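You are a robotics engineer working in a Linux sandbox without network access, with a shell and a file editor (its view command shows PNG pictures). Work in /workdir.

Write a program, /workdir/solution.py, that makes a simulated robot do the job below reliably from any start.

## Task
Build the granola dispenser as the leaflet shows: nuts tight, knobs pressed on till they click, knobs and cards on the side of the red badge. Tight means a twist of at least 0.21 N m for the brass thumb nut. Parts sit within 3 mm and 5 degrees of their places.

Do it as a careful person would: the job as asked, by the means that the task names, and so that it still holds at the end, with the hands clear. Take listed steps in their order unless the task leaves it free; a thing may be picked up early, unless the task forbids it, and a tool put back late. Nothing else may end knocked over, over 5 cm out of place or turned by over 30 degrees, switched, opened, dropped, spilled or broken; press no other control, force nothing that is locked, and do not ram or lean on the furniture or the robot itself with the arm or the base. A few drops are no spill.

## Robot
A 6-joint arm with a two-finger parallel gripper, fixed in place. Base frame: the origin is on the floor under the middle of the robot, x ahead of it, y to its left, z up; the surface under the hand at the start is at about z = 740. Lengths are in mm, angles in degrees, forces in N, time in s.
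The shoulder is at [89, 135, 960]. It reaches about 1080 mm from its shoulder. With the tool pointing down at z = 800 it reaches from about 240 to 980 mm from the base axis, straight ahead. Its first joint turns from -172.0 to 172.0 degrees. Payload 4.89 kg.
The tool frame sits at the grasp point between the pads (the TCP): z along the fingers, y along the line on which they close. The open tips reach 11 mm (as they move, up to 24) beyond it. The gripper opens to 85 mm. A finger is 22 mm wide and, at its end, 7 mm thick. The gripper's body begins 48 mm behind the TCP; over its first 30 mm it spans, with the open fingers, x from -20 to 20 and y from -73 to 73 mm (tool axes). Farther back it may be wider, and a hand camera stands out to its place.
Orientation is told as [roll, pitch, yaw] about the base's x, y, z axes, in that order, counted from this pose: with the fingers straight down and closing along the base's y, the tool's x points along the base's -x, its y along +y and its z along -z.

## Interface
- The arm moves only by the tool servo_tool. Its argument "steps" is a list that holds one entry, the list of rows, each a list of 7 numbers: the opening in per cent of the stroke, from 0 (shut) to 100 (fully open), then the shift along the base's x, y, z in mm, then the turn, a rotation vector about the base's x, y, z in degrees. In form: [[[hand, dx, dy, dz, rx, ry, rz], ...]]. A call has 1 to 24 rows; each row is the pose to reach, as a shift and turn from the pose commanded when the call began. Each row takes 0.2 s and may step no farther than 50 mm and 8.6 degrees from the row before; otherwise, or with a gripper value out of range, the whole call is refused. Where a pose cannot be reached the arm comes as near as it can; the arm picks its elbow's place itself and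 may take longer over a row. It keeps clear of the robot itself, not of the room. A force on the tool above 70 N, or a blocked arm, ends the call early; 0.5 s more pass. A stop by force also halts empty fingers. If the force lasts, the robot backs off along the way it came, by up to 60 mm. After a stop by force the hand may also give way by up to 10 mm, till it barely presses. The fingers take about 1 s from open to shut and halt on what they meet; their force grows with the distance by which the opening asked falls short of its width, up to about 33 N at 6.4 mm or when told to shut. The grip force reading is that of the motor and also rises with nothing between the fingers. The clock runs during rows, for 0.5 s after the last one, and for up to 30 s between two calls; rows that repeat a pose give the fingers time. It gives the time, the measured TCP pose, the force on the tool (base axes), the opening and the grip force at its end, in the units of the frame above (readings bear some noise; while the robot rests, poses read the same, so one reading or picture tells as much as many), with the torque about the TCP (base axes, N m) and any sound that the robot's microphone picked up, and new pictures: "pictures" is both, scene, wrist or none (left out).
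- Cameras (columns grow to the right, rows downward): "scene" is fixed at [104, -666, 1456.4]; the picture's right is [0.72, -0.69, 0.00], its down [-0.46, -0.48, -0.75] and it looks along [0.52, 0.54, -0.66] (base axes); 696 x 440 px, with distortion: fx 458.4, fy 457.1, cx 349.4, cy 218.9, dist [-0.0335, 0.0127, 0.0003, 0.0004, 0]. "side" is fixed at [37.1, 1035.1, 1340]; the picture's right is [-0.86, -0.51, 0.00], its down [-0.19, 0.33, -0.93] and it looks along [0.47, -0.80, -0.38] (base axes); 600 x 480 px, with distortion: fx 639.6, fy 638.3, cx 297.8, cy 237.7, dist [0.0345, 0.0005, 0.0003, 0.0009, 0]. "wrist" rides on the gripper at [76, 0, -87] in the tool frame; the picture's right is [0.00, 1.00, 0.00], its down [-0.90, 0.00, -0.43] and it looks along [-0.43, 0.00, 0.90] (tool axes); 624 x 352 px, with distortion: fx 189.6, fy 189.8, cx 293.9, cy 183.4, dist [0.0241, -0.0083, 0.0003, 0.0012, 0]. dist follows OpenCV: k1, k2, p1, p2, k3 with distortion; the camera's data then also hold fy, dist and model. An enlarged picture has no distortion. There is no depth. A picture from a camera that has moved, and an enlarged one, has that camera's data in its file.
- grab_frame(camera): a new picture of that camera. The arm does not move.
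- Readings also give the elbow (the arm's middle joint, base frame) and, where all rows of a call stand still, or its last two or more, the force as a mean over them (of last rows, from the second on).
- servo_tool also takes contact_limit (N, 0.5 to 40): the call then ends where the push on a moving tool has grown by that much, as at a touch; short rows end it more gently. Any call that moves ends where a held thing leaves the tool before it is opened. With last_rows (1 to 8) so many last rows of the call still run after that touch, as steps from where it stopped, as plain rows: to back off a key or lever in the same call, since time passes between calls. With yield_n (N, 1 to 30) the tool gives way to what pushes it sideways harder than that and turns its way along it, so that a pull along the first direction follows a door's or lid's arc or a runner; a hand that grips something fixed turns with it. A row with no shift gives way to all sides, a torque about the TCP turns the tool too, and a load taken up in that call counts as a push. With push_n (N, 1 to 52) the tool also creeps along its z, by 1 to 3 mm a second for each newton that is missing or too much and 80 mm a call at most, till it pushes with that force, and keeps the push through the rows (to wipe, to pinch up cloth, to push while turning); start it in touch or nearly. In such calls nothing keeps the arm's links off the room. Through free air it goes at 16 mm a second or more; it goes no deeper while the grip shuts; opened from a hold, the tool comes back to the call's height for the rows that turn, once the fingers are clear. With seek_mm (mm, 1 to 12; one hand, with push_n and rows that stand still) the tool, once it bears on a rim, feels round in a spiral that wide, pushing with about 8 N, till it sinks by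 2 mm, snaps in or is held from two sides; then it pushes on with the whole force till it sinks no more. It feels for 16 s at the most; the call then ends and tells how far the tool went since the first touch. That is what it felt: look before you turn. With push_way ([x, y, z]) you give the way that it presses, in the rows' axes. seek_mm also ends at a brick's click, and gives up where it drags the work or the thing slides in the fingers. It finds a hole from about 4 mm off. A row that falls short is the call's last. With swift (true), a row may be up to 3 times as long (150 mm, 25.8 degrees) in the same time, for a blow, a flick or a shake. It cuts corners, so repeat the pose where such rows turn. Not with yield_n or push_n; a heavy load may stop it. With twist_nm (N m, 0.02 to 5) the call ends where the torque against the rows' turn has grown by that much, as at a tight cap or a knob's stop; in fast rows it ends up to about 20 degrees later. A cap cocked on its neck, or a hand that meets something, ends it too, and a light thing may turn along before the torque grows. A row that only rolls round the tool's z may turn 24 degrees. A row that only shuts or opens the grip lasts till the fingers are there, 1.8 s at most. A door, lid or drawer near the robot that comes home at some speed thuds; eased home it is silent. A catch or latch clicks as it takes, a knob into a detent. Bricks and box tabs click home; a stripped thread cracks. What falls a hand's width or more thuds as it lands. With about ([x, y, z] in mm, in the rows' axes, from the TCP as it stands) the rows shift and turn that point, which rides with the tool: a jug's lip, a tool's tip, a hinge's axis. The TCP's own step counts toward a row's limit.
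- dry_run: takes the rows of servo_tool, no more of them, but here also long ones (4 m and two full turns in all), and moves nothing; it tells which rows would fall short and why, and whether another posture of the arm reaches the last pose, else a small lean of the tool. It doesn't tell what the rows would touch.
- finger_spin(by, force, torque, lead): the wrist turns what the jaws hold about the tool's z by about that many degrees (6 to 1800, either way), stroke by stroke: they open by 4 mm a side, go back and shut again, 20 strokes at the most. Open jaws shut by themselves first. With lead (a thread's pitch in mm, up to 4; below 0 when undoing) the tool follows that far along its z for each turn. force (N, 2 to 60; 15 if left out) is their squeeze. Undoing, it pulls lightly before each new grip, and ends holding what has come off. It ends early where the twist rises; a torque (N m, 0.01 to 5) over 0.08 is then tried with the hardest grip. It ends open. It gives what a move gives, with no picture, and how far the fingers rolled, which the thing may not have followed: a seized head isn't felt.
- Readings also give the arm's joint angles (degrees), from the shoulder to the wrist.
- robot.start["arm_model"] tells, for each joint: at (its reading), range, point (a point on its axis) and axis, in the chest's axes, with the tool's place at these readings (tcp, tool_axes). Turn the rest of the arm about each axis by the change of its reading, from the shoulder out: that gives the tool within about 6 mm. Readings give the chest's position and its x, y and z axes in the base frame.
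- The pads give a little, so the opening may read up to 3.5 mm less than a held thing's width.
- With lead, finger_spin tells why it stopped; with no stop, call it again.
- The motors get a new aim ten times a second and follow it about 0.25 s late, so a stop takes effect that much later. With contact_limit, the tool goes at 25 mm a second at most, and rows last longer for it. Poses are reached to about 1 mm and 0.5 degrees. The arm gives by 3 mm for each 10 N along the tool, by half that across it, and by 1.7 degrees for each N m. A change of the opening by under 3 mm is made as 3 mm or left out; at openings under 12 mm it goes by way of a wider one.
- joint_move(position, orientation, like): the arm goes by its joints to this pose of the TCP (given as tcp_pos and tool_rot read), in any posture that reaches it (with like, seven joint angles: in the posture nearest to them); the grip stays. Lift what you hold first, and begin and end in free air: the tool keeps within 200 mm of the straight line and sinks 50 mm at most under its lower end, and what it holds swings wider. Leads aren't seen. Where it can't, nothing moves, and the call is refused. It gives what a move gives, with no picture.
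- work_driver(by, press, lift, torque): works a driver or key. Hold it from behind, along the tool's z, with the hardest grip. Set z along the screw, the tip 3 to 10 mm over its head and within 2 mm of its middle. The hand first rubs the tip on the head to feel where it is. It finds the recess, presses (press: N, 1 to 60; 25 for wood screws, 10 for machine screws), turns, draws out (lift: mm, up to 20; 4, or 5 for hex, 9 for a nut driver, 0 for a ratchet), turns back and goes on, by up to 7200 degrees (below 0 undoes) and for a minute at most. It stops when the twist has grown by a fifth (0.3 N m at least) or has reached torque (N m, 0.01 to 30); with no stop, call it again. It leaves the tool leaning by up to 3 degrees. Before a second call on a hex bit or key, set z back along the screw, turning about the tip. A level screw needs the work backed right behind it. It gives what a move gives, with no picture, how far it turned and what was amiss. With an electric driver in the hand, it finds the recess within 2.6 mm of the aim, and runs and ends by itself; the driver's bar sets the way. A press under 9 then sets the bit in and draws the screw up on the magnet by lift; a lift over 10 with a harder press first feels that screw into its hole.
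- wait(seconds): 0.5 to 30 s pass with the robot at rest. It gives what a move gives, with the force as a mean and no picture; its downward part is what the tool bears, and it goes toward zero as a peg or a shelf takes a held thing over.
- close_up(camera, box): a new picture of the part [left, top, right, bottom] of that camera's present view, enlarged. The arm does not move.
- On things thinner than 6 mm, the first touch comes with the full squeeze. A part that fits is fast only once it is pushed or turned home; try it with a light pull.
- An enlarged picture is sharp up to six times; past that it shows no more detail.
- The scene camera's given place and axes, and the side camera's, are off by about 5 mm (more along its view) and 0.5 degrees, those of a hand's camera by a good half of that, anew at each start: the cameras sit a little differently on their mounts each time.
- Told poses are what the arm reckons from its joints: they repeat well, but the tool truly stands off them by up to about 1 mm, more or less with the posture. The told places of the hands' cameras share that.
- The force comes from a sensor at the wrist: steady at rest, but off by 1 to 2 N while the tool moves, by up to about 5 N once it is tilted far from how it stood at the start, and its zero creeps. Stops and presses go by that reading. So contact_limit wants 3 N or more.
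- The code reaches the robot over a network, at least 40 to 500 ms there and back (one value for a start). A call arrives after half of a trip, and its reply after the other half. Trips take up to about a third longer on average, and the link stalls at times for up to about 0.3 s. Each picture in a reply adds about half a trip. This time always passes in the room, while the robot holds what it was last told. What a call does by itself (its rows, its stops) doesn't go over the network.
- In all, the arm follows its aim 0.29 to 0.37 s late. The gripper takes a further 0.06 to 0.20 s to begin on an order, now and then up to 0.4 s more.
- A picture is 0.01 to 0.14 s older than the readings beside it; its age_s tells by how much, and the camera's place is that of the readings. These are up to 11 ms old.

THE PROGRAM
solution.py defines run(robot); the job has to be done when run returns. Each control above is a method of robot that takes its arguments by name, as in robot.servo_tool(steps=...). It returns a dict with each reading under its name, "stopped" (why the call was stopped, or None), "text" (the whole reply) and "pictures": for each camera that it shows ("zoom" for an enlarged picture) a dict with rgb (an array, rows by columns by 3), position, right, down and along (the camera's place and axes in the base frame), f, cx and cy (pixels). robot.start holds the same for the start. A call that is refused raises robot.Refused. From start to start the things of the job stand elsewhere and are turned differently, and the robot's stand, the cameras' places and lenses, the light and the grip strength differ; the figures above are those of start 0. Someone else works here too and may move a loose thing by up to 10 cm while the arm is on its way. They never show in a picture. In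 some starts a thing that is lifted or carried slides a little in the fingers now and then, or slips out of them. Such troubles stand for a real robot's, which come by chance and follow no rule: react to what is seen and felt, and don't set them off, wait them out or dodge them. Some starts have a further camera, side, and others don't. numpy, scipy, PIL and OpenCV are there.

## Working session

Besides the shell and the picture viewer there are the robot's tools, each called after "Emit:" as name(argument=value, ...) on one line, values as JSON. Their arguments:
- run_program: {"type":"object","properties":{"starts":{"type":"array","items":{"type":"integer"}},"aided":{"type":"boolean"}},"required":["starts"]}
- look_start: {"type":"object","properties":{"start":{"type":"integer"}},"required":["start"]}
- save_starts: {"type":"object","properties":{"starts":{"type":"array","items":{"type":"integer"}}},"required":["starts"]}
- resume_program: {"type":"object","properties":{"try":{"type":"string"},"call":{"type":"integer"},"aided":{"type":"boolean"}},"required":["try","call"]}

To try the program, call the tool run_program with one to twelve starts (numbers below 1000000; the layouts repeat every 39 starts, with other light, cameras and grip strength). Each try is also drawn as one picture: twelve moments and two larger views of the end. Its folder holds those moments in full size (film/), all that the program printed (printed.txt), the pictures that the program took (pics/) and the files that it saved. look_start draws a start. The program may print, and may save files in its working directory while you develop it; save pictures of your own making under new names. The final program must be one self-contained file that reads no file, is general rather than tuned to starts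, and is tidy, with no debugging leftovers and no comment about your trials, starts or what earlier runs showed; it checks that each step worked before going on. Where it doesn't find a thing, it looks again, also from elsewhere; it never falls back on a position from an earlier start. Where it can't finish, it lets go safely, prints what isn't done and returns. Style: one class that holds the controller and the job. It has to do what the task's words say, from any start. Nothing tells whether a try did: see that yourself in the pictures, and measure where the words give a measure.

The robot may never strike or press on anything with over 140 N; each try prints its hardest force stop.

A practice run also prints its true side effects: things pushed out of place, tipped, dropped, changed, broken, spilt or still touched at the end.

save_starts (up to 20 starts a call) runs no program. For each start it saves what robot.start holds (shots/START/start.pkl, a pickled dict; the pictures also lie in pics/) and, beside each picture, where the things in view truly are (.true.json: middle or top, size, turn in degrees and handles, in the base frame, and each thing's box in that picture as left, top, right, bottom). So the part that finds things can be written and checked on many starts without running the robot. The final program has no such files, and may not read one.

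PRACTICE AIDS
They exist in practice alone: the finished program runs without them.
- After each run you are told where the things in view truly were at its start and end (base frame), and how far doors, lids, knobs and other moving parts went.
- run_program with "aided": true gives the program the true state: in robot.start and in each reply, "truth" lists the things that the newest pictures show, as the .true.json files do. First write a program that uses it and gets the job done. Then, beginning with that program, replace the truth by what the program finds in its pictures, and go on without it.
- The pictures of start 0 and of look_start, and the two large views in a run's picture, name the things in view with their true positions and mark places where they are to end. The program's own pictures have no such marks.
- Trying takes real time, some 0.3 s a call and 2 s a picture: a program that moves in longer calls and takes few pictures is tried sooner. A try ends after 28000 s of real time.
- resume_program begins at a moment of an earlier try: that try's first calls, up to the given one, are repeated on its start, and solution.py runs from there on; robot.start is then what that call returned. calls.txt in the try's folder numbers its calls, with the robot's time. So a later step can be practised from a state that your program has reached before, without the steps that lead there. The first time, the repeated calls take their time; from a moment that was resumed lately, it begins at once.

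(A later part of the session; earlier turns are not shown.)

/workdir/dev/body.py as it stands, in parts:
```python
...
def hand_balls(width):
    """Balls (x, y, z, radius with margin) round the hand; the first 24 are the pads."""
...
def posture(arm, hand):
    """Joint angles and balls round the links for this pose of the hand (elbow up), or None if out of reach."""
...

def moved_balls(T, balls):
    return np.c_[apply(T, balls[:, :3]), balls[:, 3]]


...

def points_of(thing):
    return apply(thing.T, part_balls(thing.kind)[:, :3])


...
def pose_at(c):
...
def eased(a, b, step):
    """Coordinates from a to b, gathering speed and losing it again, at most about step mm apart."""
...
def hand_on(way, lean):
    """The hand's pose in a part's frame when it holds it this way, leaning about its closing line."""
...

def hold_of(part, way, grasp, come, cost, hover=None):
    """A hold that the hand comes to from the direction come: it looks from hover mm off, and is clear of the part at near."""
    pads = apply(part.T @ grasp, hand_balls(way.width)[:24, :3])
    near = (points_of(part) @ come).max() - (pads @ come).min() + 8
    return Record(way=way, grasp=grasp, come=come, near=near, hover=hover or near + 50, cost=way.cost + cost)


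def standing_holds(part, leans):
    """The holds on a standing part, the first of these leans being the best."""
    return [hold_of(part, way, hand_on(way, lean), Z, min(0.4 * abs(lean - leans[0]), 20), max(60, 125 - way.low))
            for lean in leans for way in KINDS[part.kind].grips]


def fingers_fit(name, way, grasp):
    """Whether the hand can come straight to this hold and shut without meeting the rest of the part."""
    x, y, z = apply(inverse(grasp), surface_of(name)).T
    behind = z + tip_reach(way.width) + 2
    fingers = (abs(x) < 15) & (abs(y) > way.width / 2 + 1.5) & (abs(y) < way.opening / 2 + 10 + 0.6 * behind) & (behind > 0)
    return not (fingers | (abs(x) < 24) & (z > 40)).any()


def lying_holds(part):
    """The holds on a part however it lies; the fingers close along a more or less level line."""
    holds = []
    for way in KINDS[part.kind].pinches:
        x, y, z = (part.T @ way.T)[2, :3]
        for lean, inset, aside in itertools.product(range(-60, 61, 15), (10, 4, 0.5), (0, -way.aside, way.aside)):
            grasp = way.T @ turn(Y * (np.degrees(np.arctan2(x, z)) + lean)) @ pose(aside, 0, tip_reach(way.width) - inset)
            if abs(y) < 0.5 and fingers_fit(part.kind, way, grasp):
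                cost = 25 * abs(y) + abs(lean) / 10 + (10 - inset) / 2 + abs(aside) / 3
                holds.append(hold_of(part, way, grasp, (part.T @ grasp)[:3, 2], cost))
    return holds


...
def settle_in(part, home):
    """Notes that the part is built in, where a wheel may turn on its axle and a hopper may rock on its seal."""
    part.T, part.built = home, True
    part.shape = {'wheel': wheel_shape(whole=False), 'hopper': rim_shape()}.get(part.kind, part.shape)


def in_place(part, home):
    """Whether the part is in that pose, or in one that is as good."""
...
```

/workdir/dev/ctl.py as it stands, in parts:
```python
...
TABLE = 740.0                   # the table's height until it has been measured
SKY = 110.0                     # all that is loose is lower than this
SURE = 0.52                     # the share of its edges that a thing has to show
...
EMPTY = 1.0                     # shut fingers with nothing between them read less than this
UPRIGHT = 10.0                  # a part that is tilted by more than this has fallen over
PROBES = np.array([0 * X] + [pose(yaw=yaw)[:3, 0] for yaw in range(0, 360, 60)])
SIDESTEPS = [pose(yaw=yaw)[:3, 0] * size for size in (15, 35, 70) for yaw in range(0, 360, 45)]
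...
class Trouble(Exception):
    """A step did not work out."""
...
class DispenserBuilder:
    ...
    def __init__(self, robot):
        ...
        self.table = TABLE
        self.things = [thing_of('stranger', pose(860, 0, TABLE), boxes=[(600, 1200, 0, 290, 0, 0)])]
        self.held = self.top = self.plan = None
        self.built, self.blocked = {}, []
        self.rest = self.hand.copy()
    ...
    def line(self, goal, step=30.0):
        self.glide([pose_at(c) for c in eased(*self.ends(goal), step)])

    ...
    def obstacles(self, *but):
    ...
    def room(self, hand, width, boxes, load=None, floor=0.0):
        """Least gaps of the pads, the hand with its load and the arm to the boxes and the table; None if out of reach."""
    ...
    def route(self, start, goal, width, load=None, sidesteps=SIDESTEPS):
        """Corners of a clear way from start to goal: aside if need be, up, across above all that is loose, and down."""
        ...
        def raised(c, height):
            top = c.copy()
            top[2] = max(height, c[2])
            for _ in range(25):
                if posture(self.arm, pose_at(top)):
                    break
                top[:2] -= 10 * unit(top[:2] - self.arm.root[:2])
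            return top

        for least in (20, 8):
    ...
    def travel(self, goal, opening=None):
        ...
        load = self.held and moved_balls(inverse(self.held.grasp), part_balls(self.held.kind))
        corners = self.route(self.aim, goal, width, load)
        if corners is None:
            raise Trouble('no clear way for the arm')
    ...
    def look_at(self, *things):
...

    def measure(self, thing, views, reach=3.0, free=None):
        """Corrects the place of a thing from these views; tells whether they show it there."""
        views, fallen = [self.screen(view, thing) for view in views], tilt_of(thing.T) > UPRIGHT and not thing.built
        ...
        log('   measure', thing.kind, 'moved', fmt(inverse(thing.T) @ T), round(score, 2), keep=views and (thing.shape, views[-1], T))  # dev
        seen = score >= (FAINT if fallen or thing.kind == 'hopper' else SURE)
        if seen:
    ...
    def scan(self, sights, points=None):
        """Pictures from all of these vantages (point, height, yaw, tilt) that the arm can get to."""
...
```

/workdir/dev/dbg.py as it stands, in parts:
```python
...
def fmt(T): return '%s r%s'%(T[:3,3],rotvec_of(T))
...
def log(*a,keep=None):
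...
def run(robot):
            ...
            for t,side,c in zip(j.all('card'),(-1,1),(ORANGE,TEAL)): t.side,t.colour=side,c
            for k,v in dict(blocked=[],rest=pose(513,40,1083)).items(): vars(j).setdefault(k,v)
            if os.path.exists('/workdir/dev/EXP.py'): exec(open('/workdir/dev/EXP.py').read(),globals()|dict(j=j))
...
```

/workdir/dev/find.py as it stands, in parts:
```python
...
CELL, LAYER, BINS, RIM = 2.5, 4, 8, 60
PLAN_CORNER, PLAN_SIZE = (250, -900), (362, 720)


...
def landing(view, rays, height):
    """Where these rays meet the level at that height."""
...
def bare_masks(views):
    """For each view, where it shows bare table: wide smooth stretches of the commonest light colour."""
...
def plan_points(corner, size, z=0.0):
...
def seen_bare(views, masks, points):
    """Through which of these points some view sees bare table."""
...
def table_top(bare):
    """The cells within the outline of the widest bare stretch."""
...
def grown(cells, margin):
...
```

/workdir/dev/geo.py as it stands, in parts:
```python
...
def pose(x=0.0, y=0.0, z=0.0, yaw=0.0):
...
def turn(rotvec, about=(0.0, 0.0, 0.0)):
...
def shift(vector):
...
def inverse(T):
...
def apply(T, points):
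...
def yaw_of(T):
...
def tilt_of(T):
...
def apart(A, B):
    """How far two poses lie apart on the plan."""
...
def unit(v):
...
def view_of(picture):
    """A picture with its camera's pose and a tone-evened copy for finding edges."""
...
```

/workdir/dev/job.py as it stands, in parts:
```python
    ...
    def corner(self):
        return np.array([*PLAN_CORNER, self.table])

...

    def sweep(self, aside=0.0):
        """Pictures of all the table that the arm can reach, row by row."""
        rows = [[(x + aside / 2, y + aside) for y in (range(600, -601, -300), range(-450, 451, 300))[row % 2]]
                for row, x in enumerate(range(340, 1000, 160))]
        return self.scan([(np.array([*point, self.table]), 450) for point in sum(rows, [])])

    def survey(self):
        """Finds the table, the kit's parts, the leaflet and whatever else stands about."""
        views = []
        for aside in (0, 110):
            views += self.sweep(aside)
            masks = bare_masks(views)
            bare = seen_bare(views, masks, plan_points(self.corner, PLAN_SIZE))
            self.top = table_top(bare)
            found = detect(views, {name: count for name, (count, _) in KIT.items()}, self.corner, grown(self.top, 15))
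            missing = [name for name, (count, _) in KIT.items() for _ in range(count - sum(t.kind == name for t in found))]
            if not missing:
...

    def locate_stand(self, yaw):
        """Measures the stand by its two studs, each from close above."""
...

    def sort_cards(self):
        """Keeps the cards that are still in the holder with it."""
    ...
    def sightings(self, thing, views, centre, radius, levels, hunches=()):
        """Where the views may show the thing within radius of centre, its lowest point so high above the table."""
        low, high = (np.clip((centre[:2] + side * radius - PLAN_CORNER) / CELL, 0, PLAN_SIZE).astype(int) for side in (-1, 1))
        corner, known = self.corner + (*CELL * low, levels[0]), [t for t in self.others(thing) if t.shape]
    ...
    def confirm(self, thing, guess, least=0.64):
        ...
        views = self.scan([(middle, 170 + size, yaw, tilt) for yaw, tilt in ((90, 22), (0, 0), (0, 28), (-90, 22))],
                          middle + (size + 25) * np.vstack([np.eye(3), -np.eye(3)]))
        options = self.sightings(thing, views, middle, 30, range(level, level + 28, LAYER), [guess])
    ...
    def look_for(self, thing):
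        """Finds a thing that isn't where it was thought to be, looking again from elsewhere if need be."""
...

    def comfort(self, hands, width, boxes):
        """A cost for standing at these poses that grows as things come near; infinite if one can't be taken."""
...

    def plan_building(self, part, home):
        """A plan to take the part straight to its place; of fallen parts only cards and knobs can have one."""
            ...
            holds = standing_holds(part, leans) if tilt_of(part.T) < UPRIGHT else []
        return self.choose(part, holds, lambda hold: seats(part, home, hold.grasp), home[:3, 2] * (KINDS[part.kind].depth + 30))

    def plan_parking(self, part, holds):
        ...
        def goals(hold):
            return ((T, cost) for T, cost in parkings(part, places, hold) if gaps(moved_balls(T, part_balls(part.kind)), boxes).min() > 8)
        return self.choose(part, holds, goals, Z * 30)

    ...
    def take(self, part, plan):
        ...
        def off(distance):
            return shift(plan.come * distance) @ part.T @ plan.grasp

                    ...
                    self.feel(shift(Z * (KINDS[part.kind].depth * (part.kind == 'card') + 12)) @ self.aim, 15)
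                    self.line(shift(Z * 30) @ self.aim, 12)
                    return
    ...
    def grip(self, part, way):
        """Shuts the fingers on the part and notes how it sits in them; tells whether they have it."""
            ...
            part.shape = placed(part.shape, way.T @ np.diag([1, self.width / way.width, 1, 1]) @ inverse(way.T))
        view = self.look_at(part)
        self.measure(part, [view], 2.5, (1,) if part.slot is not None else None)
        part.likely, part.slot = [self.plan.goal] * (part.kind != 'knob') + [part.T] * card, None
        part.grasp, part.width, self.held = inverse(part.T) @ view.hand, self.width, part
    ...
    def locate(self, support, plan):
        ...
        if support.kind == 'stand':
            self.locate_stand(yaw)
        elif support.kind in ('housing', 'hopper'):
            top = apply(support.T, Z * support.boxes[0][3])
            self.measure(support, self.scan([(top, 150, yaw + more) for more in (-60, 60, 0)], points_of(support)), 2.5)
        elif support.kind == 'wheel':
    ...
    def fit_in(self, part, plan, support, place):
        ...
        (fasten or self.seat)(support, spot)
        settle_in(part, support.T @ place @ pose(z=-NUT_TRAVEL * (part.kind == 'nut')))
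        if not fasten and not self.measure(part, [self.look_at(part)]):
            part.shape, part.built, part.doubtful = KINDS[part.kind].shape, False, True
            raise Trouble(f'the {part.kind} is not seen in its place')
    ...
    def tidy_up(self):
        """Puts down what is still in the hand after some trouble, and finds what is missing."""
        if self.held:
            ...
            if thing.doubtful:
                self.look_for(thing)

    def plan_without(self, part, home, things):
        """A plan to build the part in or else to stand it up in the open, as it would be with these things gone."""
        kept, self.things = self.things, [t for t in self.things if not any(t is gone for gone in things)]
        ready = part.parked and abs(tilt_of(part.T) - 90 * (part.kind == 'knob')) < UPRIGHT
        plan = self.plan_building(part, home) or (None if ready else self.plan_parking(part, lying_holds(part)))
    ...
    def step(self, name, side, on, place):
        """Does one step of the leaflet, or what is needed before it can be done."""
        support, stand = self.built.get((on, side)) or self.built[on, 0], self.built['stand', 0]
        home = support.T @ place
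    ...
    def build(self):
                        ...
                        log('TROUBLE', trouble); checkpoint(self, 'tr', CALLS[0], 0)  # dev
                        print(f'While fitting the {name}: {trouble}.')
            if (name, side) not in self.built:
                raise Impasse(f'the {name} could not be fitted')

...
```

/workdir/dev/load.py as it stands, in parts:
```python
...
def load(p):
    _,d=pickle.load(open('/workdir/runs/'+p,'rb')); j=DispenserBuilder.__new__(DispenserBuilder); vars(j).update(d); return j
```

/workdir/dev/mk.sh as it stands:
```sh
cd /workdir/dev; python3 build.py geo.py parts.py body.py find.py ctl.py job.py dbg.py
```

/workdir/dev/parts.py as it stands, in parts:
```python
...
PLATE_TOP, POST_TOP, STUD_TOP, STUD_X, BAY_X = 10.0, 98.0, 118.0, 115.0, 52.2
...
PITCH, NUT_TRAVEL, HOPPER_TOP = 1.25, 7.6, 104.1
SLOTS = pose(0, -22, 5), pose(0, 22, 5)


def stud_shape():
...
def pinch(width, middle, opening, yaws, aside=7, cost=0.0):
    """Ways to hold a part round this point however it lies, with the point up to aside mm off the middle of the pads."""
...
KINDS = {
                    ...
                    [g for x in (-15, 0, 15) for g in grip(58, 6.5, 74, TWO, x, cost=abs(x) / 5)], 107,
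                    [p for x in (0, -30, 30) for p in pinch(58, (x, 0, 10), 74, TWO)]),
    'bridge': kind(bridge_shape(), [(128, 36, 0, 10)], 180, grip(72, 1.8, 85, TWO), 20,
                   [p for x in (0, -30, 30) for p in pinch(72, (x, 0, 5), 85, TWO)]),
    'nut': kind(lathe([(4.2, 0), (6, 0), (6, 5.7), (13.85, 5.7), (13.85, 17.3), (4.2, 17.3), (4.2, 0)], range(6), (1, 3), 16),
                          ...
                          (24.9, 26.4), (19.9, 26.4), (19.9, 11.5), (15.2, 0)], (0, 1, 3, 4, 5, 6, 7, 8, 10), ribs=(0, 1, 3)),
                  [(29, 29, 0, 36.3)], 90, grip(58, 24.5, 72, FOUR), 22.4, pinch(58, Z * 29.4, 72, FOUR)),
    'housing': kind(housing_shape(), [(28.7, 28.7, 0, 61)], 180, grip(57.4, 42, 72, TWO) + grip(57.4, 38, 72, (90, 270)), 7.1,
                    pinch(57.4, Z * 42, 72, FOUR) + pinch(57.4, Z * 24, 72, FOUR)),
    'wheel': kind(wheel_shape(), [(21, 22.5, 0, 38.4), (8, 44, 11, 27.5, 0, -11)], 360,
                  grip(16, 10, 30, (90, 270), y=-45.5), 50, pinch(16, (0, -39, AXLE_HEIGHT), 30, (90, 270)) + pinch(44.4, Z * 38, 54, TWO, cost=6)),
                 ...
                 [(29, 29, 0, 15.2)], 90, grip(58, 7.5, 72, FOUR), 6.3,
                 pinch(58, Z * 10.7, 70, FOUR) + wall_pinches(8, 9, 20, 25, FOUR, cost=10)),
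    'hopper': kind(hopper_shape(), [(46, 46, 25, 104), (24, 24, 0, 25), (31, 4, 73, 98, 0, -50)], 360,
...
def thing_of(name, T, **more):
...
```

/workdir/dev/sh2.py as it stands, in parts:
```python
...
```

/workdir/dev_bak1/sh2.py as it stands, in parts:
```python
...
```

View /tmp/a.png

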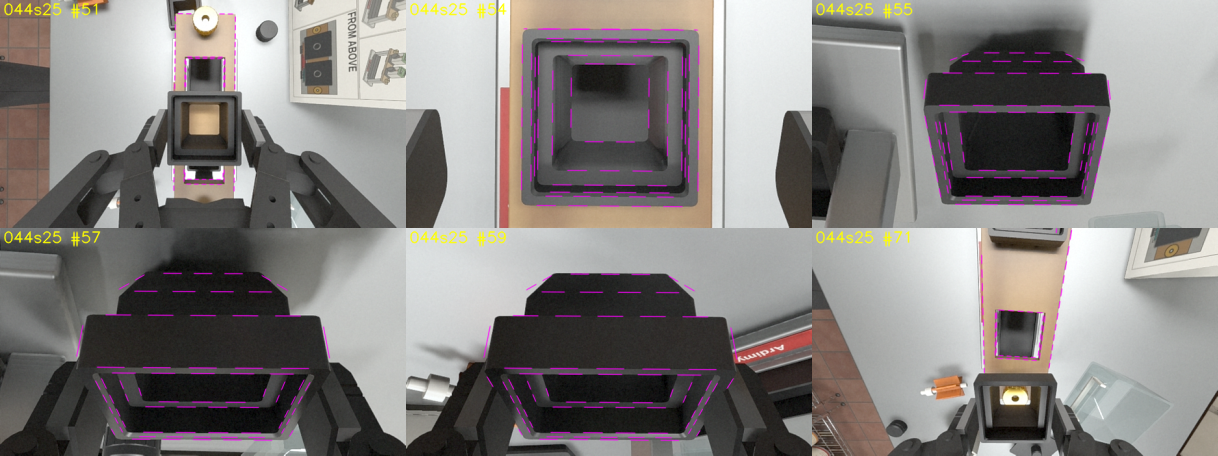

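```bash
cd /workdir; f(){ grep -v 'stop touch\|spin\|checkpoint' | sed 's/  */ /g; s/\[ /[/g; s/ \]/]/g' | cut -c1-110; }; awk '$1>=60 && $1<=100' runs/044_start26/log.txt | f; grep 'measure stud\|measure bridge' runs/044_start26/log.txt | f | sed -n '3,20p'; echo; awk '$1>=418 && $1<=449' runs/044_start22/log.txt | f;  cd dev; python3 sh2.py 3 0.65 044s22:155,160,162,163,164,165
```

```text
 63 calibration [676.18 -159.05 739.03] r[0.07 0.11 93.51] [-0.87 -0.82 0.69] r[-0.48 -0.09 -0.68] [0.89 0.87 
 65 measure stud moved [-0.02 2.18 0.] r[0. 0. 0.] 0.71 #0
 67 measure stud moved [-0.02 -0.48 0.] r[0. 0. 0.] 0.72 #1
 67 studs apart 230.01169226477066
 67 TAKE catcher [577.15 -122.4 739.03] r[0. 0. 88.93] lean 0 -> 0 to tilt 0 [793.74 -149.6] cost 5.6 width 58
 69 measure catcher moved [0.94 -1.42 0.] r[0. 0. -0.06] 0.92 #2
 72 measure catcher moved [-0.29 -0.25 0.] r[0. 0. -0.] 0.92 #3
 75 grip 58.0 28.4 [-0.2 0. 0.3]
 76 measure catcher moved [-1.12 0.07 0.] r[0. 0. 0.04] 0.85 #4
 76 grasp off plan [-1.09 -0.36 -0.01] r[0.21 -0.34 -0.26]
 76 in hand [-1.68 0. 0.8] r[-0. -0.11 0.01] 0.91 #5
 80 in hand [0. -0.04 0.] r[-0. 0. -0.01] 0.84 #6
 80 in hand [0.09 -0.03 -0.09] r[0. 0.03 -0.01] 0.84 #7
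 83 in hand [0. -0.03 0.] r[-0. -0. -0.] 0.88 #8
 83 in hand [0.08 -0.03 -0.09] r[-0. 0.03 -0.] 0.88 #9
 85 short [-0.05 0.15 -0.57] [0.1 -0.2 1.5]
 89 measure catcher moved [-1.48 -0.12 0.] r[0. 0. 0.15] 0.77 #10
 92 measure stud moved [0. 0.02 0.] r[0. 0. 0.] 0.71 #11
 94 measure stud moved [0.08 0.2 0.] r[0. 0. 0.] 0.72 #12
 94 studs apart 230.07807896948455
 94 TAKE bridge [676.18 -159.05 739.03] r[0. 0. 93.51] lean 0 -> 0 to tilt 0 [794.59 -149.58] cost 6.1 width 7
 96 measure bridge moved [0.33 -0.39 0.] r[0. 0. -0.] 0.84 #13
 99 measure bridge moved [0.12 -0.31 0.] r[0. 0. -0.04] 0.86 #14
 92 measure stud moved [0. 0.02 0.] r[0. 0. 0.] 0.71 #11
 94 measure stud moved [0.08 0.2 0.] r[0. 0. 0.] 0.72 #12
 96 measure bridge moved [0.33 -0.39 0.] r[0. 0. -0.] 0.84 #13
 99 measure bridge moved [0.12 -0.31 0.] r[0. 0. -0.04] 0.86 #14
 103 measure bridge moved [-0.08 -0.14 0.] r[0. 0. 0.07] 0.84 #15
 130 measure stud moved [-0.2 0.12 0.] r[0. 0. 0.] 0.71 #18
 132 measure stud moved [-0.06 -0.07 0.] r[0. 0. 0.] 0.71 #19
 134 measure bridge moved [0.57 -0.02 0.] r[0. 0. -0.04] 0.84 #20
 137 measure bridge moved [-1.73 0.45 0.] r[0. 0. -0.81] 0.07 #21
 161 measure stud moved [0.11 -0.05 0.] r[0. 0. 0.] 0.71 #23
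 163 measure stud moved [0.24 0.03 0.] r[0. 0. 0.] 0.71 #24
 165 measure bridge moved [0.52 -0.34 0.] r[0. 0. -0.01] 0.83 #25
 168 measure bridge moved [-0. -0.27 0.] r[0. 0. -0.03] 0.85 #26
 172 measure bridge moved [-0.16 -0.46 0.] r[0. 0. 0.07] 0.84 #27
 185 measure bridge moved [0.67 0.05 0.] r[0. 0. 0.15] 0.78 #33
 198 measure stud moved [0.36 -0.75 0.] r[0. 0. 0.] 0.68 #40
 223 measure stud moved [0.08 0.49 0.] r[0. 0. 0.] 0.75 #49
 247 measure bridge moved [0.25 -0.1 0.] r[0. 0. -0.03] 0.85 #62

 418 measure seal moved [-0.01 0.47 0.] r[0. 0. 0.02] 0.9 #150
 424 measure housing moved [-0.08 1.24 0.] r[0. 0. -0.1] 0.5 #151
 424 TAKE seal [846.88 -569.03 740.08] r[0. 0. 73.4] lean 25 -> 25 to tilt 0 [794.64 -152.] cost 13.5 width 58
 426 measure seal moved [0.4 -0.66 0.] r[0. 0. -0.06] 0.93 #152
 429 measure seal moved [0.48 -0.73 0.] r[0. 0. 0.01] 0.9 #153
 432 grip 51.7 2.5 [2.3 0. 0.7]
 433 measure seal moved [-0.16 -0.27 0.] r[0. 0. -0.11] 0.85 #154
 433 grasp off plan [-0.32 0.04 0.62] r[0.02 -0.1 0.01]
 433 in hand [-0.19 -0. 0.13] r[0. -0.03 -0.01] 0.85 #155
 437 in hand [0. -0.03 0.] r[-0. -0. 0.04] 0.76 #156
 437 in hand [-0.1 -0.03 -0.08] r[-0. -0.03 0.02] 0.78 #157
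 437 in hand [-0.1 0. -0.07] r[0. -0.04 -0.] 0.77 #158
 437 in hand [-0.02 -0.03 -0.] r[0. -0.02 0.01] 0.78 #159
 437 in hand [-0.17 -0. -0.04] r[0. 0. 0.04] 0.78 #160
 437 in hand [0.05 -0.03 -0.03] r[-0. -0.06 -0.03] 0.78 #161
 440 in hand [-0. 0.01 0.] r[-0. -0. 0.04] 0.8 #162
 440 in hand [0.14 0.01 -0.11] r[0. -0.06 0.05] 0.81 #163
 442 short [0.21 -0.34 2.82] [0.2 -0.3 -0.5]
 445 short [1.61 0.16 1.32] [0.7 -0. 0.2]
 449 measure seal moved [-1.45 1.42 0.] r[0. 0. -0.8] 0.41 #164
 449 TROUBLE the seal is not seen in its place
 449 look for seal [794.64 -152. 909.28] r[0. 0. -89.96]
```

View /tmp/a.png

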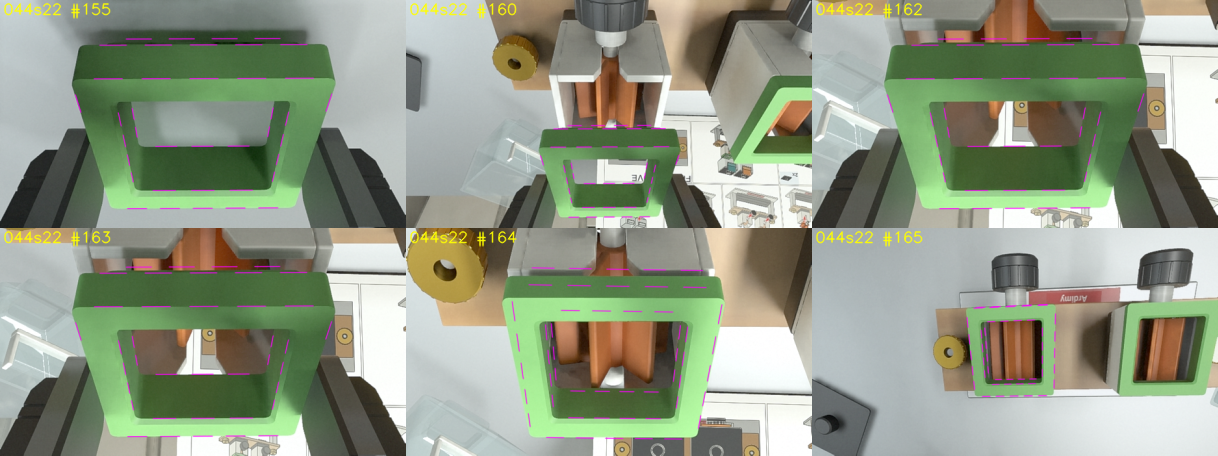

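```bash
cd /workdir/dev; ls ../runs/044_start20/pics | head -4; cat > r3.py <<'E'
import glob,json,re,numpy as np
from PIL import Image
seen={}
for d in sorted(glob.glob('/workdir/runs/0[1-4]*_start*')):
    try:
        f=json.load(open(d+'/pics/000_scene.json')); L=[l for l in open(d+'/log.txt') if ' found ' in l][0]
    except Exception as e: continue
    seen[int(d.split('start')[1])%39]=(d,f,L)
ims=[]
for s,(d,f,L) in sorted(seen.items()):
    p,a=np.array(f['position']),np.array(f['along']); q=p+a*(740-p[2])/a[2]
    T=[(k,float(x),float(y)) for k,x,y in re.findall(r"\('(\w+)', \((-?[\d.]+)\), \((-?[\d.]+)\)",L)]
    st=[t for t in T if t[0]=='stand'][0]; w=json.load(open(d+'/pics/000_wrist.json'))
    print(s,'cam',p.round().astype(int),'aim',q[:2].round().astype(int),'stand',int(st[1]),int(st[2]),'far',int(max(np.hypot(t[1]-q[0],t[2]-q[1]) for t in T if t[0] not in('stranger','easel','leaflet'))),'wrist',np.round(w['position']).astype(int))
    ims.append(Image.open(d+'/pics/000_scene.png').resize((290,183)))
M=Image.new('RGB',(290*5,183*((len(ims)+4)//5)))
for k,i in enumerate(ims): M.paste(i,(k%5*290,k//5*183))
M.save('/tmp/a.png')
E
python3 r3.py | sed 's/  */ /g'
```

```text
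000_scene.json
000_scene.png
000_side.json
000_side.png
0 cam [ 256 467 1638] aim [700 -69] stand 743 -49 far 464 wrist [ 379 -378 1106]
1 cam [ 228 -615 1684] aim [678 -86] stand 789 -100 far 511 wrist [ 427 288 1130]
2 cam [ 298 -562 1748] aim [652 -88] stand 793 -104 far 467 wrist [ 383 265 1112]
3 cam [ 70 -1214 2037] aim [783 26] stand 846 -53 far 521 wrist [ 565 71 1152]
4 cam [ 418 -868 1678] aim [ 681 -184] stand 850 -151 far 549 wrist [ 547 120 1183]
5 cam [ 500 708 1573] aim [708 -2] stand 797 0 far 512 wrist [ 351 195 1101]
6 cam [ 119 -691 1575] aim [663 -56] stand 798 -50 far 490 wrist [ 442 206 1082]
7 cam [ 332 1011 1644] aim [702 -98] stand 793 -48 far 485 wrist [ 392 -155 1108]
8 cam [ 227 -715 1661] aim [ 706 -145] stand 796 -103 far 475 wrist [ 548 -26 1086]
9 cam [ -45 -816 1837] aim [743 48] stand 841 1 far 576 wrist [ 452 159 1146]
10 cam [ 465 -746 1666] aim [713 -35] stand 792 -103 far 530 wrist [ 314 264 1178]
11 cam [1168 -569 1646] aim [763 23] stand 653 -51 far 514 wrist [ 331 299 1151]
12 cam [ 501 754 1608] aim [692 49] stand 789 46 far 457 wrist [ 339 -180 1109]
13 cam [ 96 484 1636] aim [751 10] stand 794 2 far 480 wrist [ 360 -394 1097]
14 cam [ 298 691 1570] aim [709 37] stand 792 47 far 460 wrist [ 530 6 1134]
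15 cam [ 188 458 1536] aim [ 759 -115] stand 897 -52 far 538 wrist [ 520 -71 1104]
16 cam [ 320 -674 1630] aim [834 -55] stand 904 -50 far 528 wrist [ 436 255 1124]
17 cam [1028 -817 1610] aim [662 -88] stand 602 -104 far 489 wrist [ 482 57 1145]
18 cam [ 413 786 1486] aim [748 17] stand 796 -4 far 529 wrist [ 273 283 1108]
19 cam [ 968 -733 1726] aim [ 792 -124] stand 654 -153 far 499 wrist [ 407 -157 1126]
20 cam [ 897 336 1579] aim [ 581 -281] stand 632 -348 far 444 wrist [ 350 -88 1148]
21 cam [-103 -541 1678] aim [ 566 -349] stand 628 -420 far 496 wrist [ 538 -124 1102]
22 cam [ 414 -761 1614] aim [712 -62] stand 790 -103 far 527 wrist [ 422 253 1095]
23 cam [ 282 716 1430] aim [903 -11] stand 950 -5 far 540 wrist [ 364 -206 1166]
24 cam [ 150 -512 1648] aim [669 -51] stand 749 -44 far 501 wrist [ 308 222 1098]
25 cam [ 347 -913 1495] aim [ 580 -101] stand 750 -49 far 491 wrist [ 445 303 1103]
26 cam [ 474 -1005 1410] aim [697 -65] stand 791 -147 far 538 wrist [ 352 -471 1174]
27 cam [ 444 -646 1578] aim [737 8] stand 845 2 far 474 wrist [ 468 134 1093]
28 cam [ 49 487 1483] aim [ 779 -138] stand 743 -103 far 479 wrist [ 450 -114 1127]
```

View /tmp/a.png

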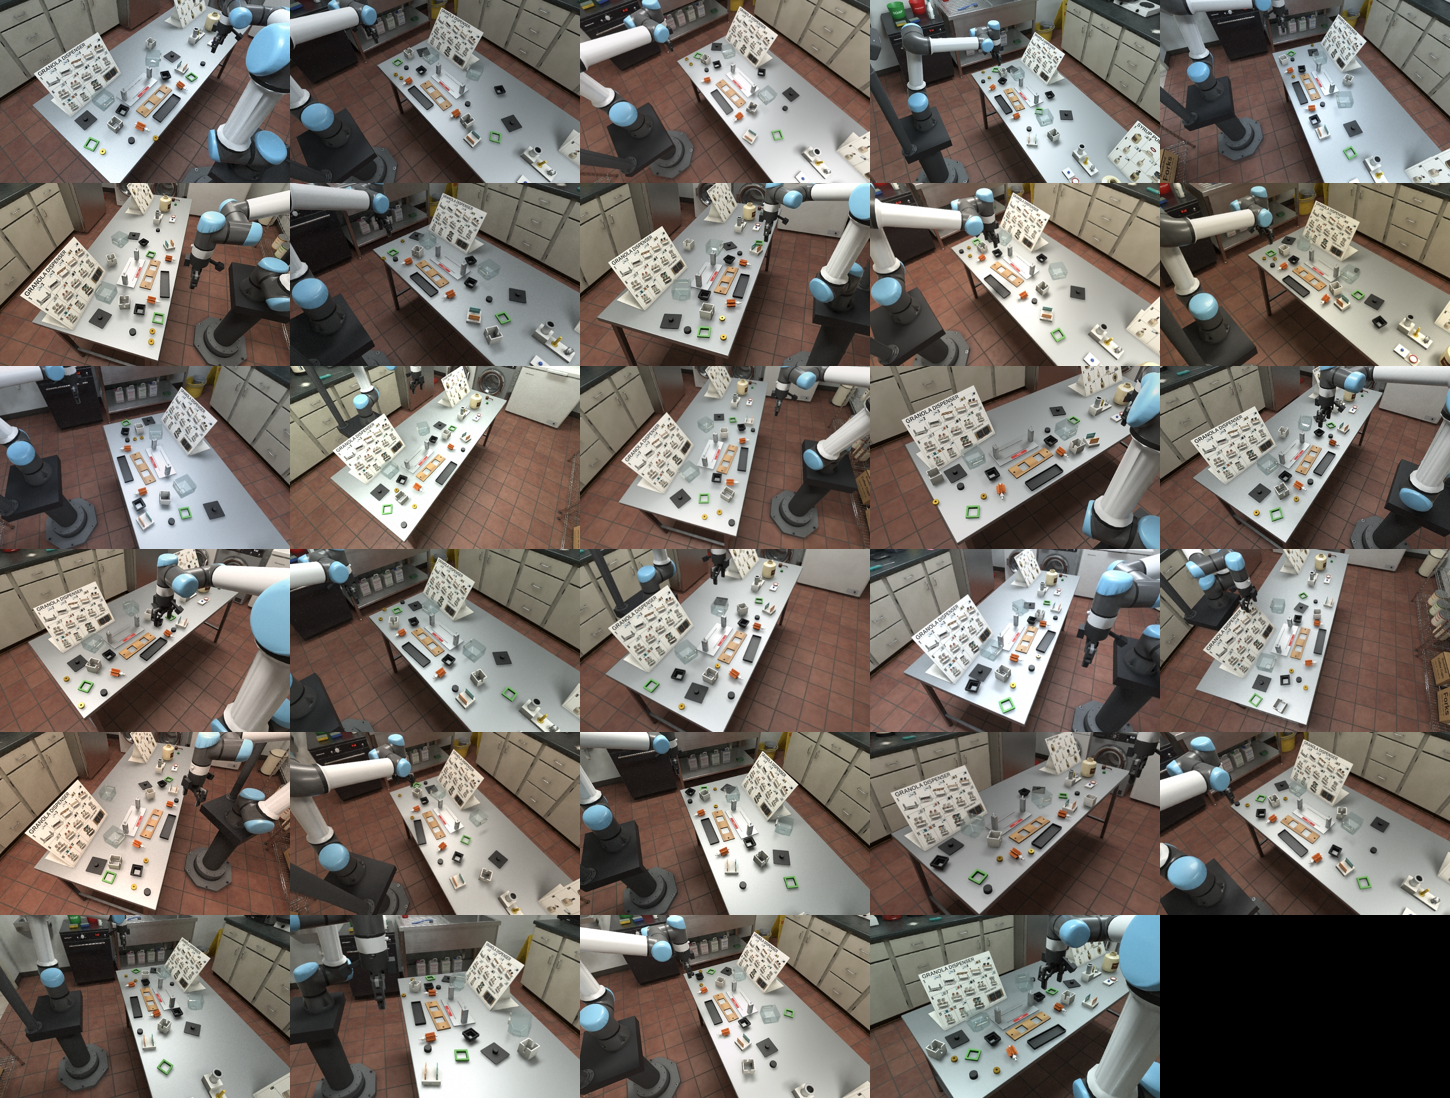

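```bash
cd /workdir/dev; mkdir -p bak44; cp geo.py parts.py body.py find.py ctl.py job.py bak44/; sed -n '1,/^def view_of/p' geo.py | grep -A3 '^def \(turn\|apart\|yaw_of\|laid\|middle_of\|corners_of\|pose\|shift\)' | head -60; python3 - <<'E'
from sub import sub
# ---- parts
sub('parts.py',"""SLOTS = pose(0, -22, 5), pose(0, 22, 5)
""","""SLOTS = pose(0, -22, 5), pose(0, 22, 5)
UPRIGHT = 10.0                  # a part that is tilted by more than this has fallen over
""")
sub('ctl.py',"""UPRIGHT = 10.0                  # a part that is tilted by more than this has fallen over
""","")
sub('parts.py',"""for p in pinch(58, (x, 0, 10), 74, TWO)]),""","""for p in pinch(58, (x, 0, 10), 74, TWO)] + wall_pinches(3, 12, 20, 27.4, TWO, cost=10)),""")
sub('parts.py',"""for p in pinch(72, (x, 0, 5), 85, TWO)]),""","""for p in pinch(72, (x, 0, 5), 85, TWO)] + pinch(56.4, Z * 5, 68, (90, 270), cost=2)),""")
sub('parts.py',"""grip(58, 24.5, 72, FOUR), 22.4, pinch(58, Z * 29.4, 72, FOUR)),""","""grip(58, 24.5, 72, FOUR), 22.4,
                  pinch(58, Z * 29.4, 72, FOUR) + wall_pinches(4, 33, 22, 27, FOUR, (0, -7, 7), 12)),""")
sub('parts.py',"""pinch(57.4, Z * 24, 72, FOUR)),""","""pinch(57.4, Z * 24, 72, FOUR)
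                    + wall_pinches(3.7, 57, 22, 26.8, (90, 270), (0, -7, 7), 12) + wall_pinches(3.7, 57, 22, 26.8, TWO, (-13, 13), 14)),""")
sub('parts.py',"""wall_pinches(8, 9, 20, 25, FOUR, cost=10)),""","""wall_pinches(8, 10, 24, 25, FOUR, (0, -7, 7), 10)),""")
# ---- body
sub('body.py','''def moved_balls(T, balls):''','''def drawn_in(arm, hand, most=60):
    """This pose or, if it is out of reach, the next one toward the robot that isn't."""
    inward = unit((arm.root - hand[:3, 3]) * (1, 1, 0))
    return next((T for back in range(0, most + 1, 6) for T in [shift(inward * back) @ hand] if posture(arm, T)), hand)


def moved_balls(T, balls):''')
sub('body.py','''def hold_of(part, way, grasp, come, cost, hover=None):
    """A hold that the hand comes to from the direction come: it looks from hover mm off, and is clear of the part at near."""
    pads = apply(part.T @ grasp, hand_balls(way.width)[:24, :3])
    near = (points_of(part) @ come).max() - (pads @ come).min() + 8
    return Record(way=way, grasp=grasp, come=come, near=near, hover=hover or near + 50, cost=way.cost + cost)
''','''def hold_of(part, way, grasp, meet, come, cost, hover=None):
    """A hold: grasp and meet are the hand's poses in the part's frame once the fingers are shut and before that.

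    The hand comes from the direction come; it looks from hover mm off, and is clear of the part at near."""
    pads = apply(part.T @ meet, hand_balls(way.width)[:24, :3])
    near = (points_of(part) @ come).max() - (pads @ come).min() + 8
    return Record(way=way, grasp=grasp, meet=meet, come=come, near=near, hover=hover or near + 50, cost=way.cost + cost)
''')
sub('body.py','''    return [hold_of(part, way, hand_on(way, lean), Z, min(0.4 * abs(lean - leans[0]), 20), max(60, 125 - way.low))
            for lean in leans for way in KINDS[part.kind].grips]''','''    return [hold_of(part, way, grasp, grasp, Z, min(0.4 * abs(lean - leans[0]), 20), max(60, 125 - way.low))
            for lean in leans for way in KINDS[part.kind].grips for grasp in [hand_on(way, lean)]]''')
sub('body.py','''def fingers_fit(name, way, grasp):
    """Whether the hand can come straight to this hold and shut without meeting the rest of the part."""''','''def fingers_fit(name, way, grasp, width):
    """Whether the hand can come straight to this pose and shut to that width without meeting the part."""''')
sub('body.py','(abs(y) > way.width / 2 + 1.5)','(abs(y) > width / 2 + 1.5)')
sub('body.py','''the fingers close along a more or less level line."""
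    holds = []
    for way in KINDS[part.kind].pinches:
        x, y, z = (part.T @ way.T)[2, :3]
''','''the fingers close along a more or less level line.

    To reach farther, a standing wall may be met askew, so that the fingers turn the part as they shut."""
    holds = []
    for way in KINDS[part.kind].pinches:
        x, y, z = (part.T @ way.T)[2, :3]
        wall = way.width < 10 and tilt_of(part.T) < UPRIGHT
''')
sub('body.py','''            if abs(y) < 0.5 and fingers_fit(part.kind, way, grasp):
                cost = 25 * abs(y) + abs(lean) / 10 + (10 - inset) / 2 + abs(aside) / 3
                holds.append(hold_of(part, way, grasp, (part.T @ grasp)[:3, 2], cost))
''','''            if abs(y) < 0.5 and fingers_fit(part.kind, way, grasp, way.width):
                for skew in (0, 12, -12, 24, -24) if wall and abs(lean) > 40 else (0,):
                    meet = turn(Z * skew, way.T[:3, 3]) @ grasp
                    cost = 25 * abs(y) + abs(lean) / 10 + (10 - inset) / 2 + abs(aside) / 3 + abs(skew) / 2
                    if not skew or fingers_fit(part.kind, way, meet, way.opening - 7):
                        holds.append(hold_of(part, way, grasp, meet, (part.T @ meet)[:3, 2], cost))
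''')
sub('body.py','''    """Notes that the part is built in, where a wheel may turn on its axle and a hopper may rock on its seal."""
    part.T, part.built = home, True
''','''    """Notes that the part is built in, where a wheel may turn on its axle and a hopper may rock on its seal."""
    part.T, part.built = home @ pose(z=-NUT_TRAVEL * (part.kind == 'nut')), True
''')
sub('body.py','''def points_of(thing):''','''def round_about(point, radius):
    return point + radius * np.vstack([np.eye(3), -np.eye(3)])


def points_of(thing):''')
# ---- find
sub('find.py','''PLAN_CORNER, PLAN_SIZE = (250, -900), (362, 720)
''','''''')
# ---- ctl
sub('ctl.py','''SKY = 110.0 ''','''RANGE = 1200.0                  # the table is mapped so far from the robot
SKY = 110.0 ''')
sub('ctl.py','''        self.things = [thing_of('stranger', pose(860, 0, TABLE), boxes=[(600, 1200, 0, 290, 0, 0)])]
        self.held = self.top = self.plan = None
''','''        scene = view_of(robot.start['pictures']['scene'])
        self.heading = np.degrees(np.arctan2(*landing(scene, scene.T[None, :3, 2], TABLE)[0, ::-1]))
        self.things = [thing_of('stranger', pose(z=TABLE, yaw=self.heading), boxes=[(600, 1200, 0, 290, 860, 0)])]
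        self.held = self.origin = self.top = self.plan = None
''')
sub('ctl.py','''eased(*self.ends(goal), step)])''','''eased(*self.ends(drawn_in(self.arm, goal)), step)])''')
sub('ctl.py','''            top = c.copy()
            top[2] = max(height, c[2])
            for _ in range(25):
                if posture(self.arm, pose_at(top)):
                    break
                top[:2] -= 10 * unit(top[:2] - self.arm.root[:2])
            return top
''','''            top = drawn_in(self.arm, shift(Z * max(height - c[2], 0)) @ pose_at(c), 250)
            return np.r_[top[:3, 3], c[3:]]
''')
sub('ctl.py','''        corners = self.route(self.aim, goal, width, load)
''','''        goal = drawn_in(self.arm, goal)
        corners = self.route(self.aim, goal, width, load)
''')
sub('ctl.py','''reach=3.0, free=None):
        """Corrects the place''','''reach=3.0, free=None, least=SURE):
        """Corrects the place''')
sub('ctl.py',"""== 'hopper' else SURE)""","""== 'hopper' else least)""")
# ---- job
sub('job.py','np.array([*PLAN_CORNER, self.table])','np.array([*self.origin, self.table])')
sub('job.py','''    def sweep(self, aside=0.0):
        """Pictures of all the table that the arm can reach, row by row."""
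        rows = [[(x + aside / 2, y + aside) for y in (range(600, -601, -300), range(-450, 451, 300))[row % 2]]
                for row, x in enumerate(range(340, 1000, 160))]
        return self.scan([(np.array([*point, self.table]), 450) for point in sum(rows, [])])
''','''    def sweep(self, aside=0.0):
        """Pictures of the table, row by row, toward where the fixed camera looks or so many degrees aside of that."""
        yaw = self.heading + aside
        rows = [[(x, y, self.table) for y in (range(600, -601, -300), range(-450, 451, 300))[row % 2]]
                for row, x in enumerate(range(340, 1000, 160))]
        return self.scan([(point, 450, yaw) for point in apply(pose(yaw=yaw), sum(rows, []))])

    def map_table(self, views, masks):
        """Lays a plan of cells over the table; returns those that the views show bare."""
        cells = plan_points(np.array([*self.arm.root[:2] - RANGE, self.table]), (int(2 * RANGE / CELL),) * 2)
        bare = seen_bare(views, masks, cells) & (np.linalg.norm(cells - self.arm.root, axis=2) < RANGE)
        top = table_top(bare)
        j, i, wide, long = cv2.boundingRect(np.uint8(grown(top, 40)))
        self.origin, self.top = cells[i, j, :2], top[i:i + long, j:j + wide]
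        return bare[i:i + long, j:j + wide]
''')
sub('job.py','''        for aside in (0, 110):
            views += self.sweep(aside)
            masks = bare_masks(views)
            bare = seen_bare(views, masks, plan_points(self.corner, PLAN_SIZE))
            self.top = table_top(bare)
''','''        for aside in (0, -25, 25):
            views += self.sweep(aside)
            masks = bare_masks(views)
            bare = self.map_table(views, masks)
''')
s=open('job.py').read()
s=s.replace('PLAN_CORNER) / CELL, 0, PLAN_SIZE)','self.origin) / CELL, 0, self.top.shape)').replace('PLAN_SIZE','self.top.shape')
open('job.py','w').write(s)
sub('job.py',s[s.index('    def locate_stand('):s.index('    def sort_cards(')],'''    def locate_stand(self, yaw, reach):
        """Measures the stand by its studs or the nuts on them, each from close above; tells whether they are there."""
        stand, ends = self.built['stand', 0], []
        for side in (-1, 1):
            mark = self.built.get(('nut', side)) or thing_of('stud', stand.T @ pose(side * STUD_X))
            top = apply(stand.T, (side * STUD_X, 0, STUD_TOP))
            if self.measure(mark, self.scan([(top, 140, yaw)], round_about(top, 3 * reach)), reach):
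                ends.append(mark.T[:2, 3])
        if len(ends) < 2 or abs(np.linalg.norm(ends[1] - ends[0]) - 2 * STUD_X) > 2:
            return False
        log('   studs apart', np.linalg.norm(ends[1] - ends[0]))  # dev
        before, stand.T = stand.T, pose(*np.mean(ends, axis=0), self.table, np.degrees(np.arctan2(*(ends[1] - ends[0])[::-1])))
        self.built |= {('stud', side): thing_of('stud', stand.T @ pose(side * STUD_X)) for side in (-1, 1)}
        if max(apart(before @ pose(x), stand.T @ pose(x)) for x in (-STUD_X, STUD_X)) > 1.5:
            log('   stand moved', fmt(inverse(before) @ stand.T))  # dev
            for name, side, on, place in STEPS:
                if (name, side) in self.built:
                    settle_in(self.built[name, side], self.support(on, side).T @ place)
        return True

    def support(self, name, side):
        return self.built.get((name, side)) or self.built[name, 0]

''')
sub('job.py','''                          middle + (size + 25) * np.vstack([np.eye(3), -np.eye(3)]))''','''                          round_about(middle, size + 25))''')
sub('job.py',s[s.index('    def comfort('):s.index('    def plan_building(')],'''    def comfort(self, hand, exact, rough, width, boxes):
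        """A cost for standing at these shifts from a pose, which grows as things come near; infinite if it can't be done."""
        rooms, joints = [], []
        for rank, step in enumerate([*exact, *rough]):
            T = drawn_in(self.arm, shift(step) @ hand, 60 * (rank >= len(exact)))
            rooms.append(self.room(T, width, boxes))
            if rooms[-1] is None or min(rooms[-1]) < 0:
                return np.inf
            joints.append(posture(self.arm, T).joints)
        return np.maximum(0, (3, 10, 25) - np.min(rooms, axis=0)) @ (2, 1, 1) + max(0, 28 - np.min(joints, 0)[2]) / 3 + abs(joints[0][5]) / 50

    def choose(self, part, holds, goals, out, depth):
        """The best of these holds with the best of its goals, which the part slides into against out; None if none will do."""
        boxes, best, least = self.obstacles(part), None, np.inf
        above = out * (depth + 30)
        for hold in sorted(holds, key=lambda hold: hold.cost):
            cost = hold.cost
            if cost < least - 1 and part is not self.held:
                pick, rough = part.T @ hold.meet, [hold.come * 30, hold.come * 60, hold.come * hold.hover, Z * 12, Z * 12 + hold.come * 30]
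                cost += self.comfort(pick, (0 * Z, hold.come * hold.near), rough, hold.way.opening, boxes)
                cost += 30 * sum(np.linalg.norm((pick - T)[:3, 3]) < 10 and abs(pick[:3, 1] @ T[:3, 1]) > 0.9 for T in self.blocked)
            for goal, more in goals(hold) if cost < least - 1 else ():
                put = goal @ hold.grasp
                total = cost + more + tilt_of(put) / 10
                if total < least - 1:
                    total += self.comfort(put, (0 * Z, out * (depth + 4)), (above, (*above[:2], 70)), hold.way.opening - 2, boxes)
                    if total < least:
                        best, least = Record(**vars(hold), goal=goal, total=total), total
        return best

''')
sub('job.py','home[:3, 2] * (KINDS[part.kind].depth + 30))','home[:3, 2], KINDS[part.kind].depth)')
sub('job.py','self.choose(part, holds, goals, Z * 30)','self.choose(part, holds, goals, Z, 0)')
sub('job.py','return shift(plan.come * distance) @ part.T @ plan.grasp','return shift(plan.come * distance) @ part.T @ plan.meet')
sub('job.py','self.line(shift(Z * 30) @ self.aim, 12)','self.line(shift(plan.come * 30) @ self.aim, 12)')
sub('job.py','''        view = self.look_at(part)
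        self.measure(part, [view], 2.5, (1,) if part.slot is not None else None)
''','''        turned = self.plan.meet @ inverse(self.plan.grasp)
        part.T = part.T @ turned
        view = self.look_at(part)
        free = (1,) if part.slot is not None else (1, 5) if part.kind == 'catcher' else None
        self.measure(part, [view], 2.5 + abs(yaw_of(turned)) / 8, free)
''')
sub('job.py','''            self.locate_stand(yaw)
''','''            if not self.locate_stand(yaw, 4):
                support.doubtful = True
                raise Trouble('the stand is not where it was')
''')
sub('job.py','''            self.measure(support, self.scan([(top, 150, yaw + more) for more in (-60, 60, 0)], points_of(support)), 2.5)''','''            views = self.scan([(top, 150, yaw + more) for more in (-60, 60, 0)], points_of(support))
            self.measure(support, views, 2.5, least=SURE - 0.08)''')
sub('job.py','''        settle_in(part, support.T @ place @ pose(z=-NUT_TRAVEL * (part.kind == 'nut')))
        if not fasten and not self.measure(part, [self.look_at(part)]):
''','''        settle_in(part, support.T @ place)
        seen = fasten or self.measure(part, [self.look_at(part)])
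        if not seen or part.kind == 'catcher' and not in_place(part, support.T @ place):
''')
sub('job.py','''        """Puts down what is still in the hand after some trouble, and finds what is missing."""''','''        """Puts down what is still in the hand after some trouble, finds what is missing and sees to the stand's place."""''')
sub('job.py','''                self.look_for(thing)

''','''                self.look_for(thing)
        if self.troubled and ('bridge', 0) in self.built:
            self.locate_stand(self.heading, 14)
        self.troubled = False

''')
sub('job.py',"support, stand = self.built.get((on, side)) or self.built[on, 0], self.built['stand', 0]","support, stand = self.support(on, side), self.built['stand', 0]")
sub('job.py',"""                        print(f'While fitting the {name}: {trouble}.')
""","""                        print(f'While fitting the {name}: {trouble}.')
                        self.troubled = True
""")
sub('ctl.py',"self.built, self.blocked = {}, []","self.built, self.blocked, self.troubled = {}, [], False")
sub('dbg.py',"dict(blocked=[],","dict(blocked=[],troubled=False,heading=0,origin=np.array([250,-900]),")
sub('load.py',"vars(j).update(d); return j","vars(j).update(dict(troubled=False,heading=0,origin=np.array([250,-900]))|d); return j")
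E
sh mk.sh; grep -c PLAN_ ../solution.py
```

```text
def pose(x=0.0, y=0.0, z=0.0, yaw=0.0):
    T = turn(Z * yaw)
    T[:3, 3] = x, y, z
    return T
--
def turn(rotvec, about=(0.0, 0.0, 0.0)):
    T = np.eye(4)
    T[:3, :3] = Rotation.from_rotvec(np.radians(rotvec)).as_matrix()
    T[:3, 3] = about - T[:3, :3] @ about
--
def shift(vector):
    T = np.eye(4)
    T[:3, 3] = vector
    return T
--
def yaw_of(T):
    return np.degrees(np.arctan2(T[1, 0], T[0, 0]))


--
def apart(A, B):
    """How far two poses lie apart on the plan."""
    return np.linalg.norm((A - B)[:2, 3])

--
def corners_of(s, T=np.eye(4)):
    return apply(T, np.vstack([s.edges.reshape(-1, 3), s.faces.reshape(-1, 3)]))


def middle_of(s, T=np.eye(4)):
    corners = corners_of(s, T)
    return (corners.min(0) + corners.max(0)) / 2

--
def laid(s, tilt, spin=0):
    """The pose of a shape that lies tilted so, with its middle over the origin and its lowest point at height 0."""
    T = turn(X * tilt) @ pose(yaw=spin)
    return shift(-np.r_[middle_of(s, T)[:2], corners_of(s, T)[:, 2].min()]) @ T
0
```

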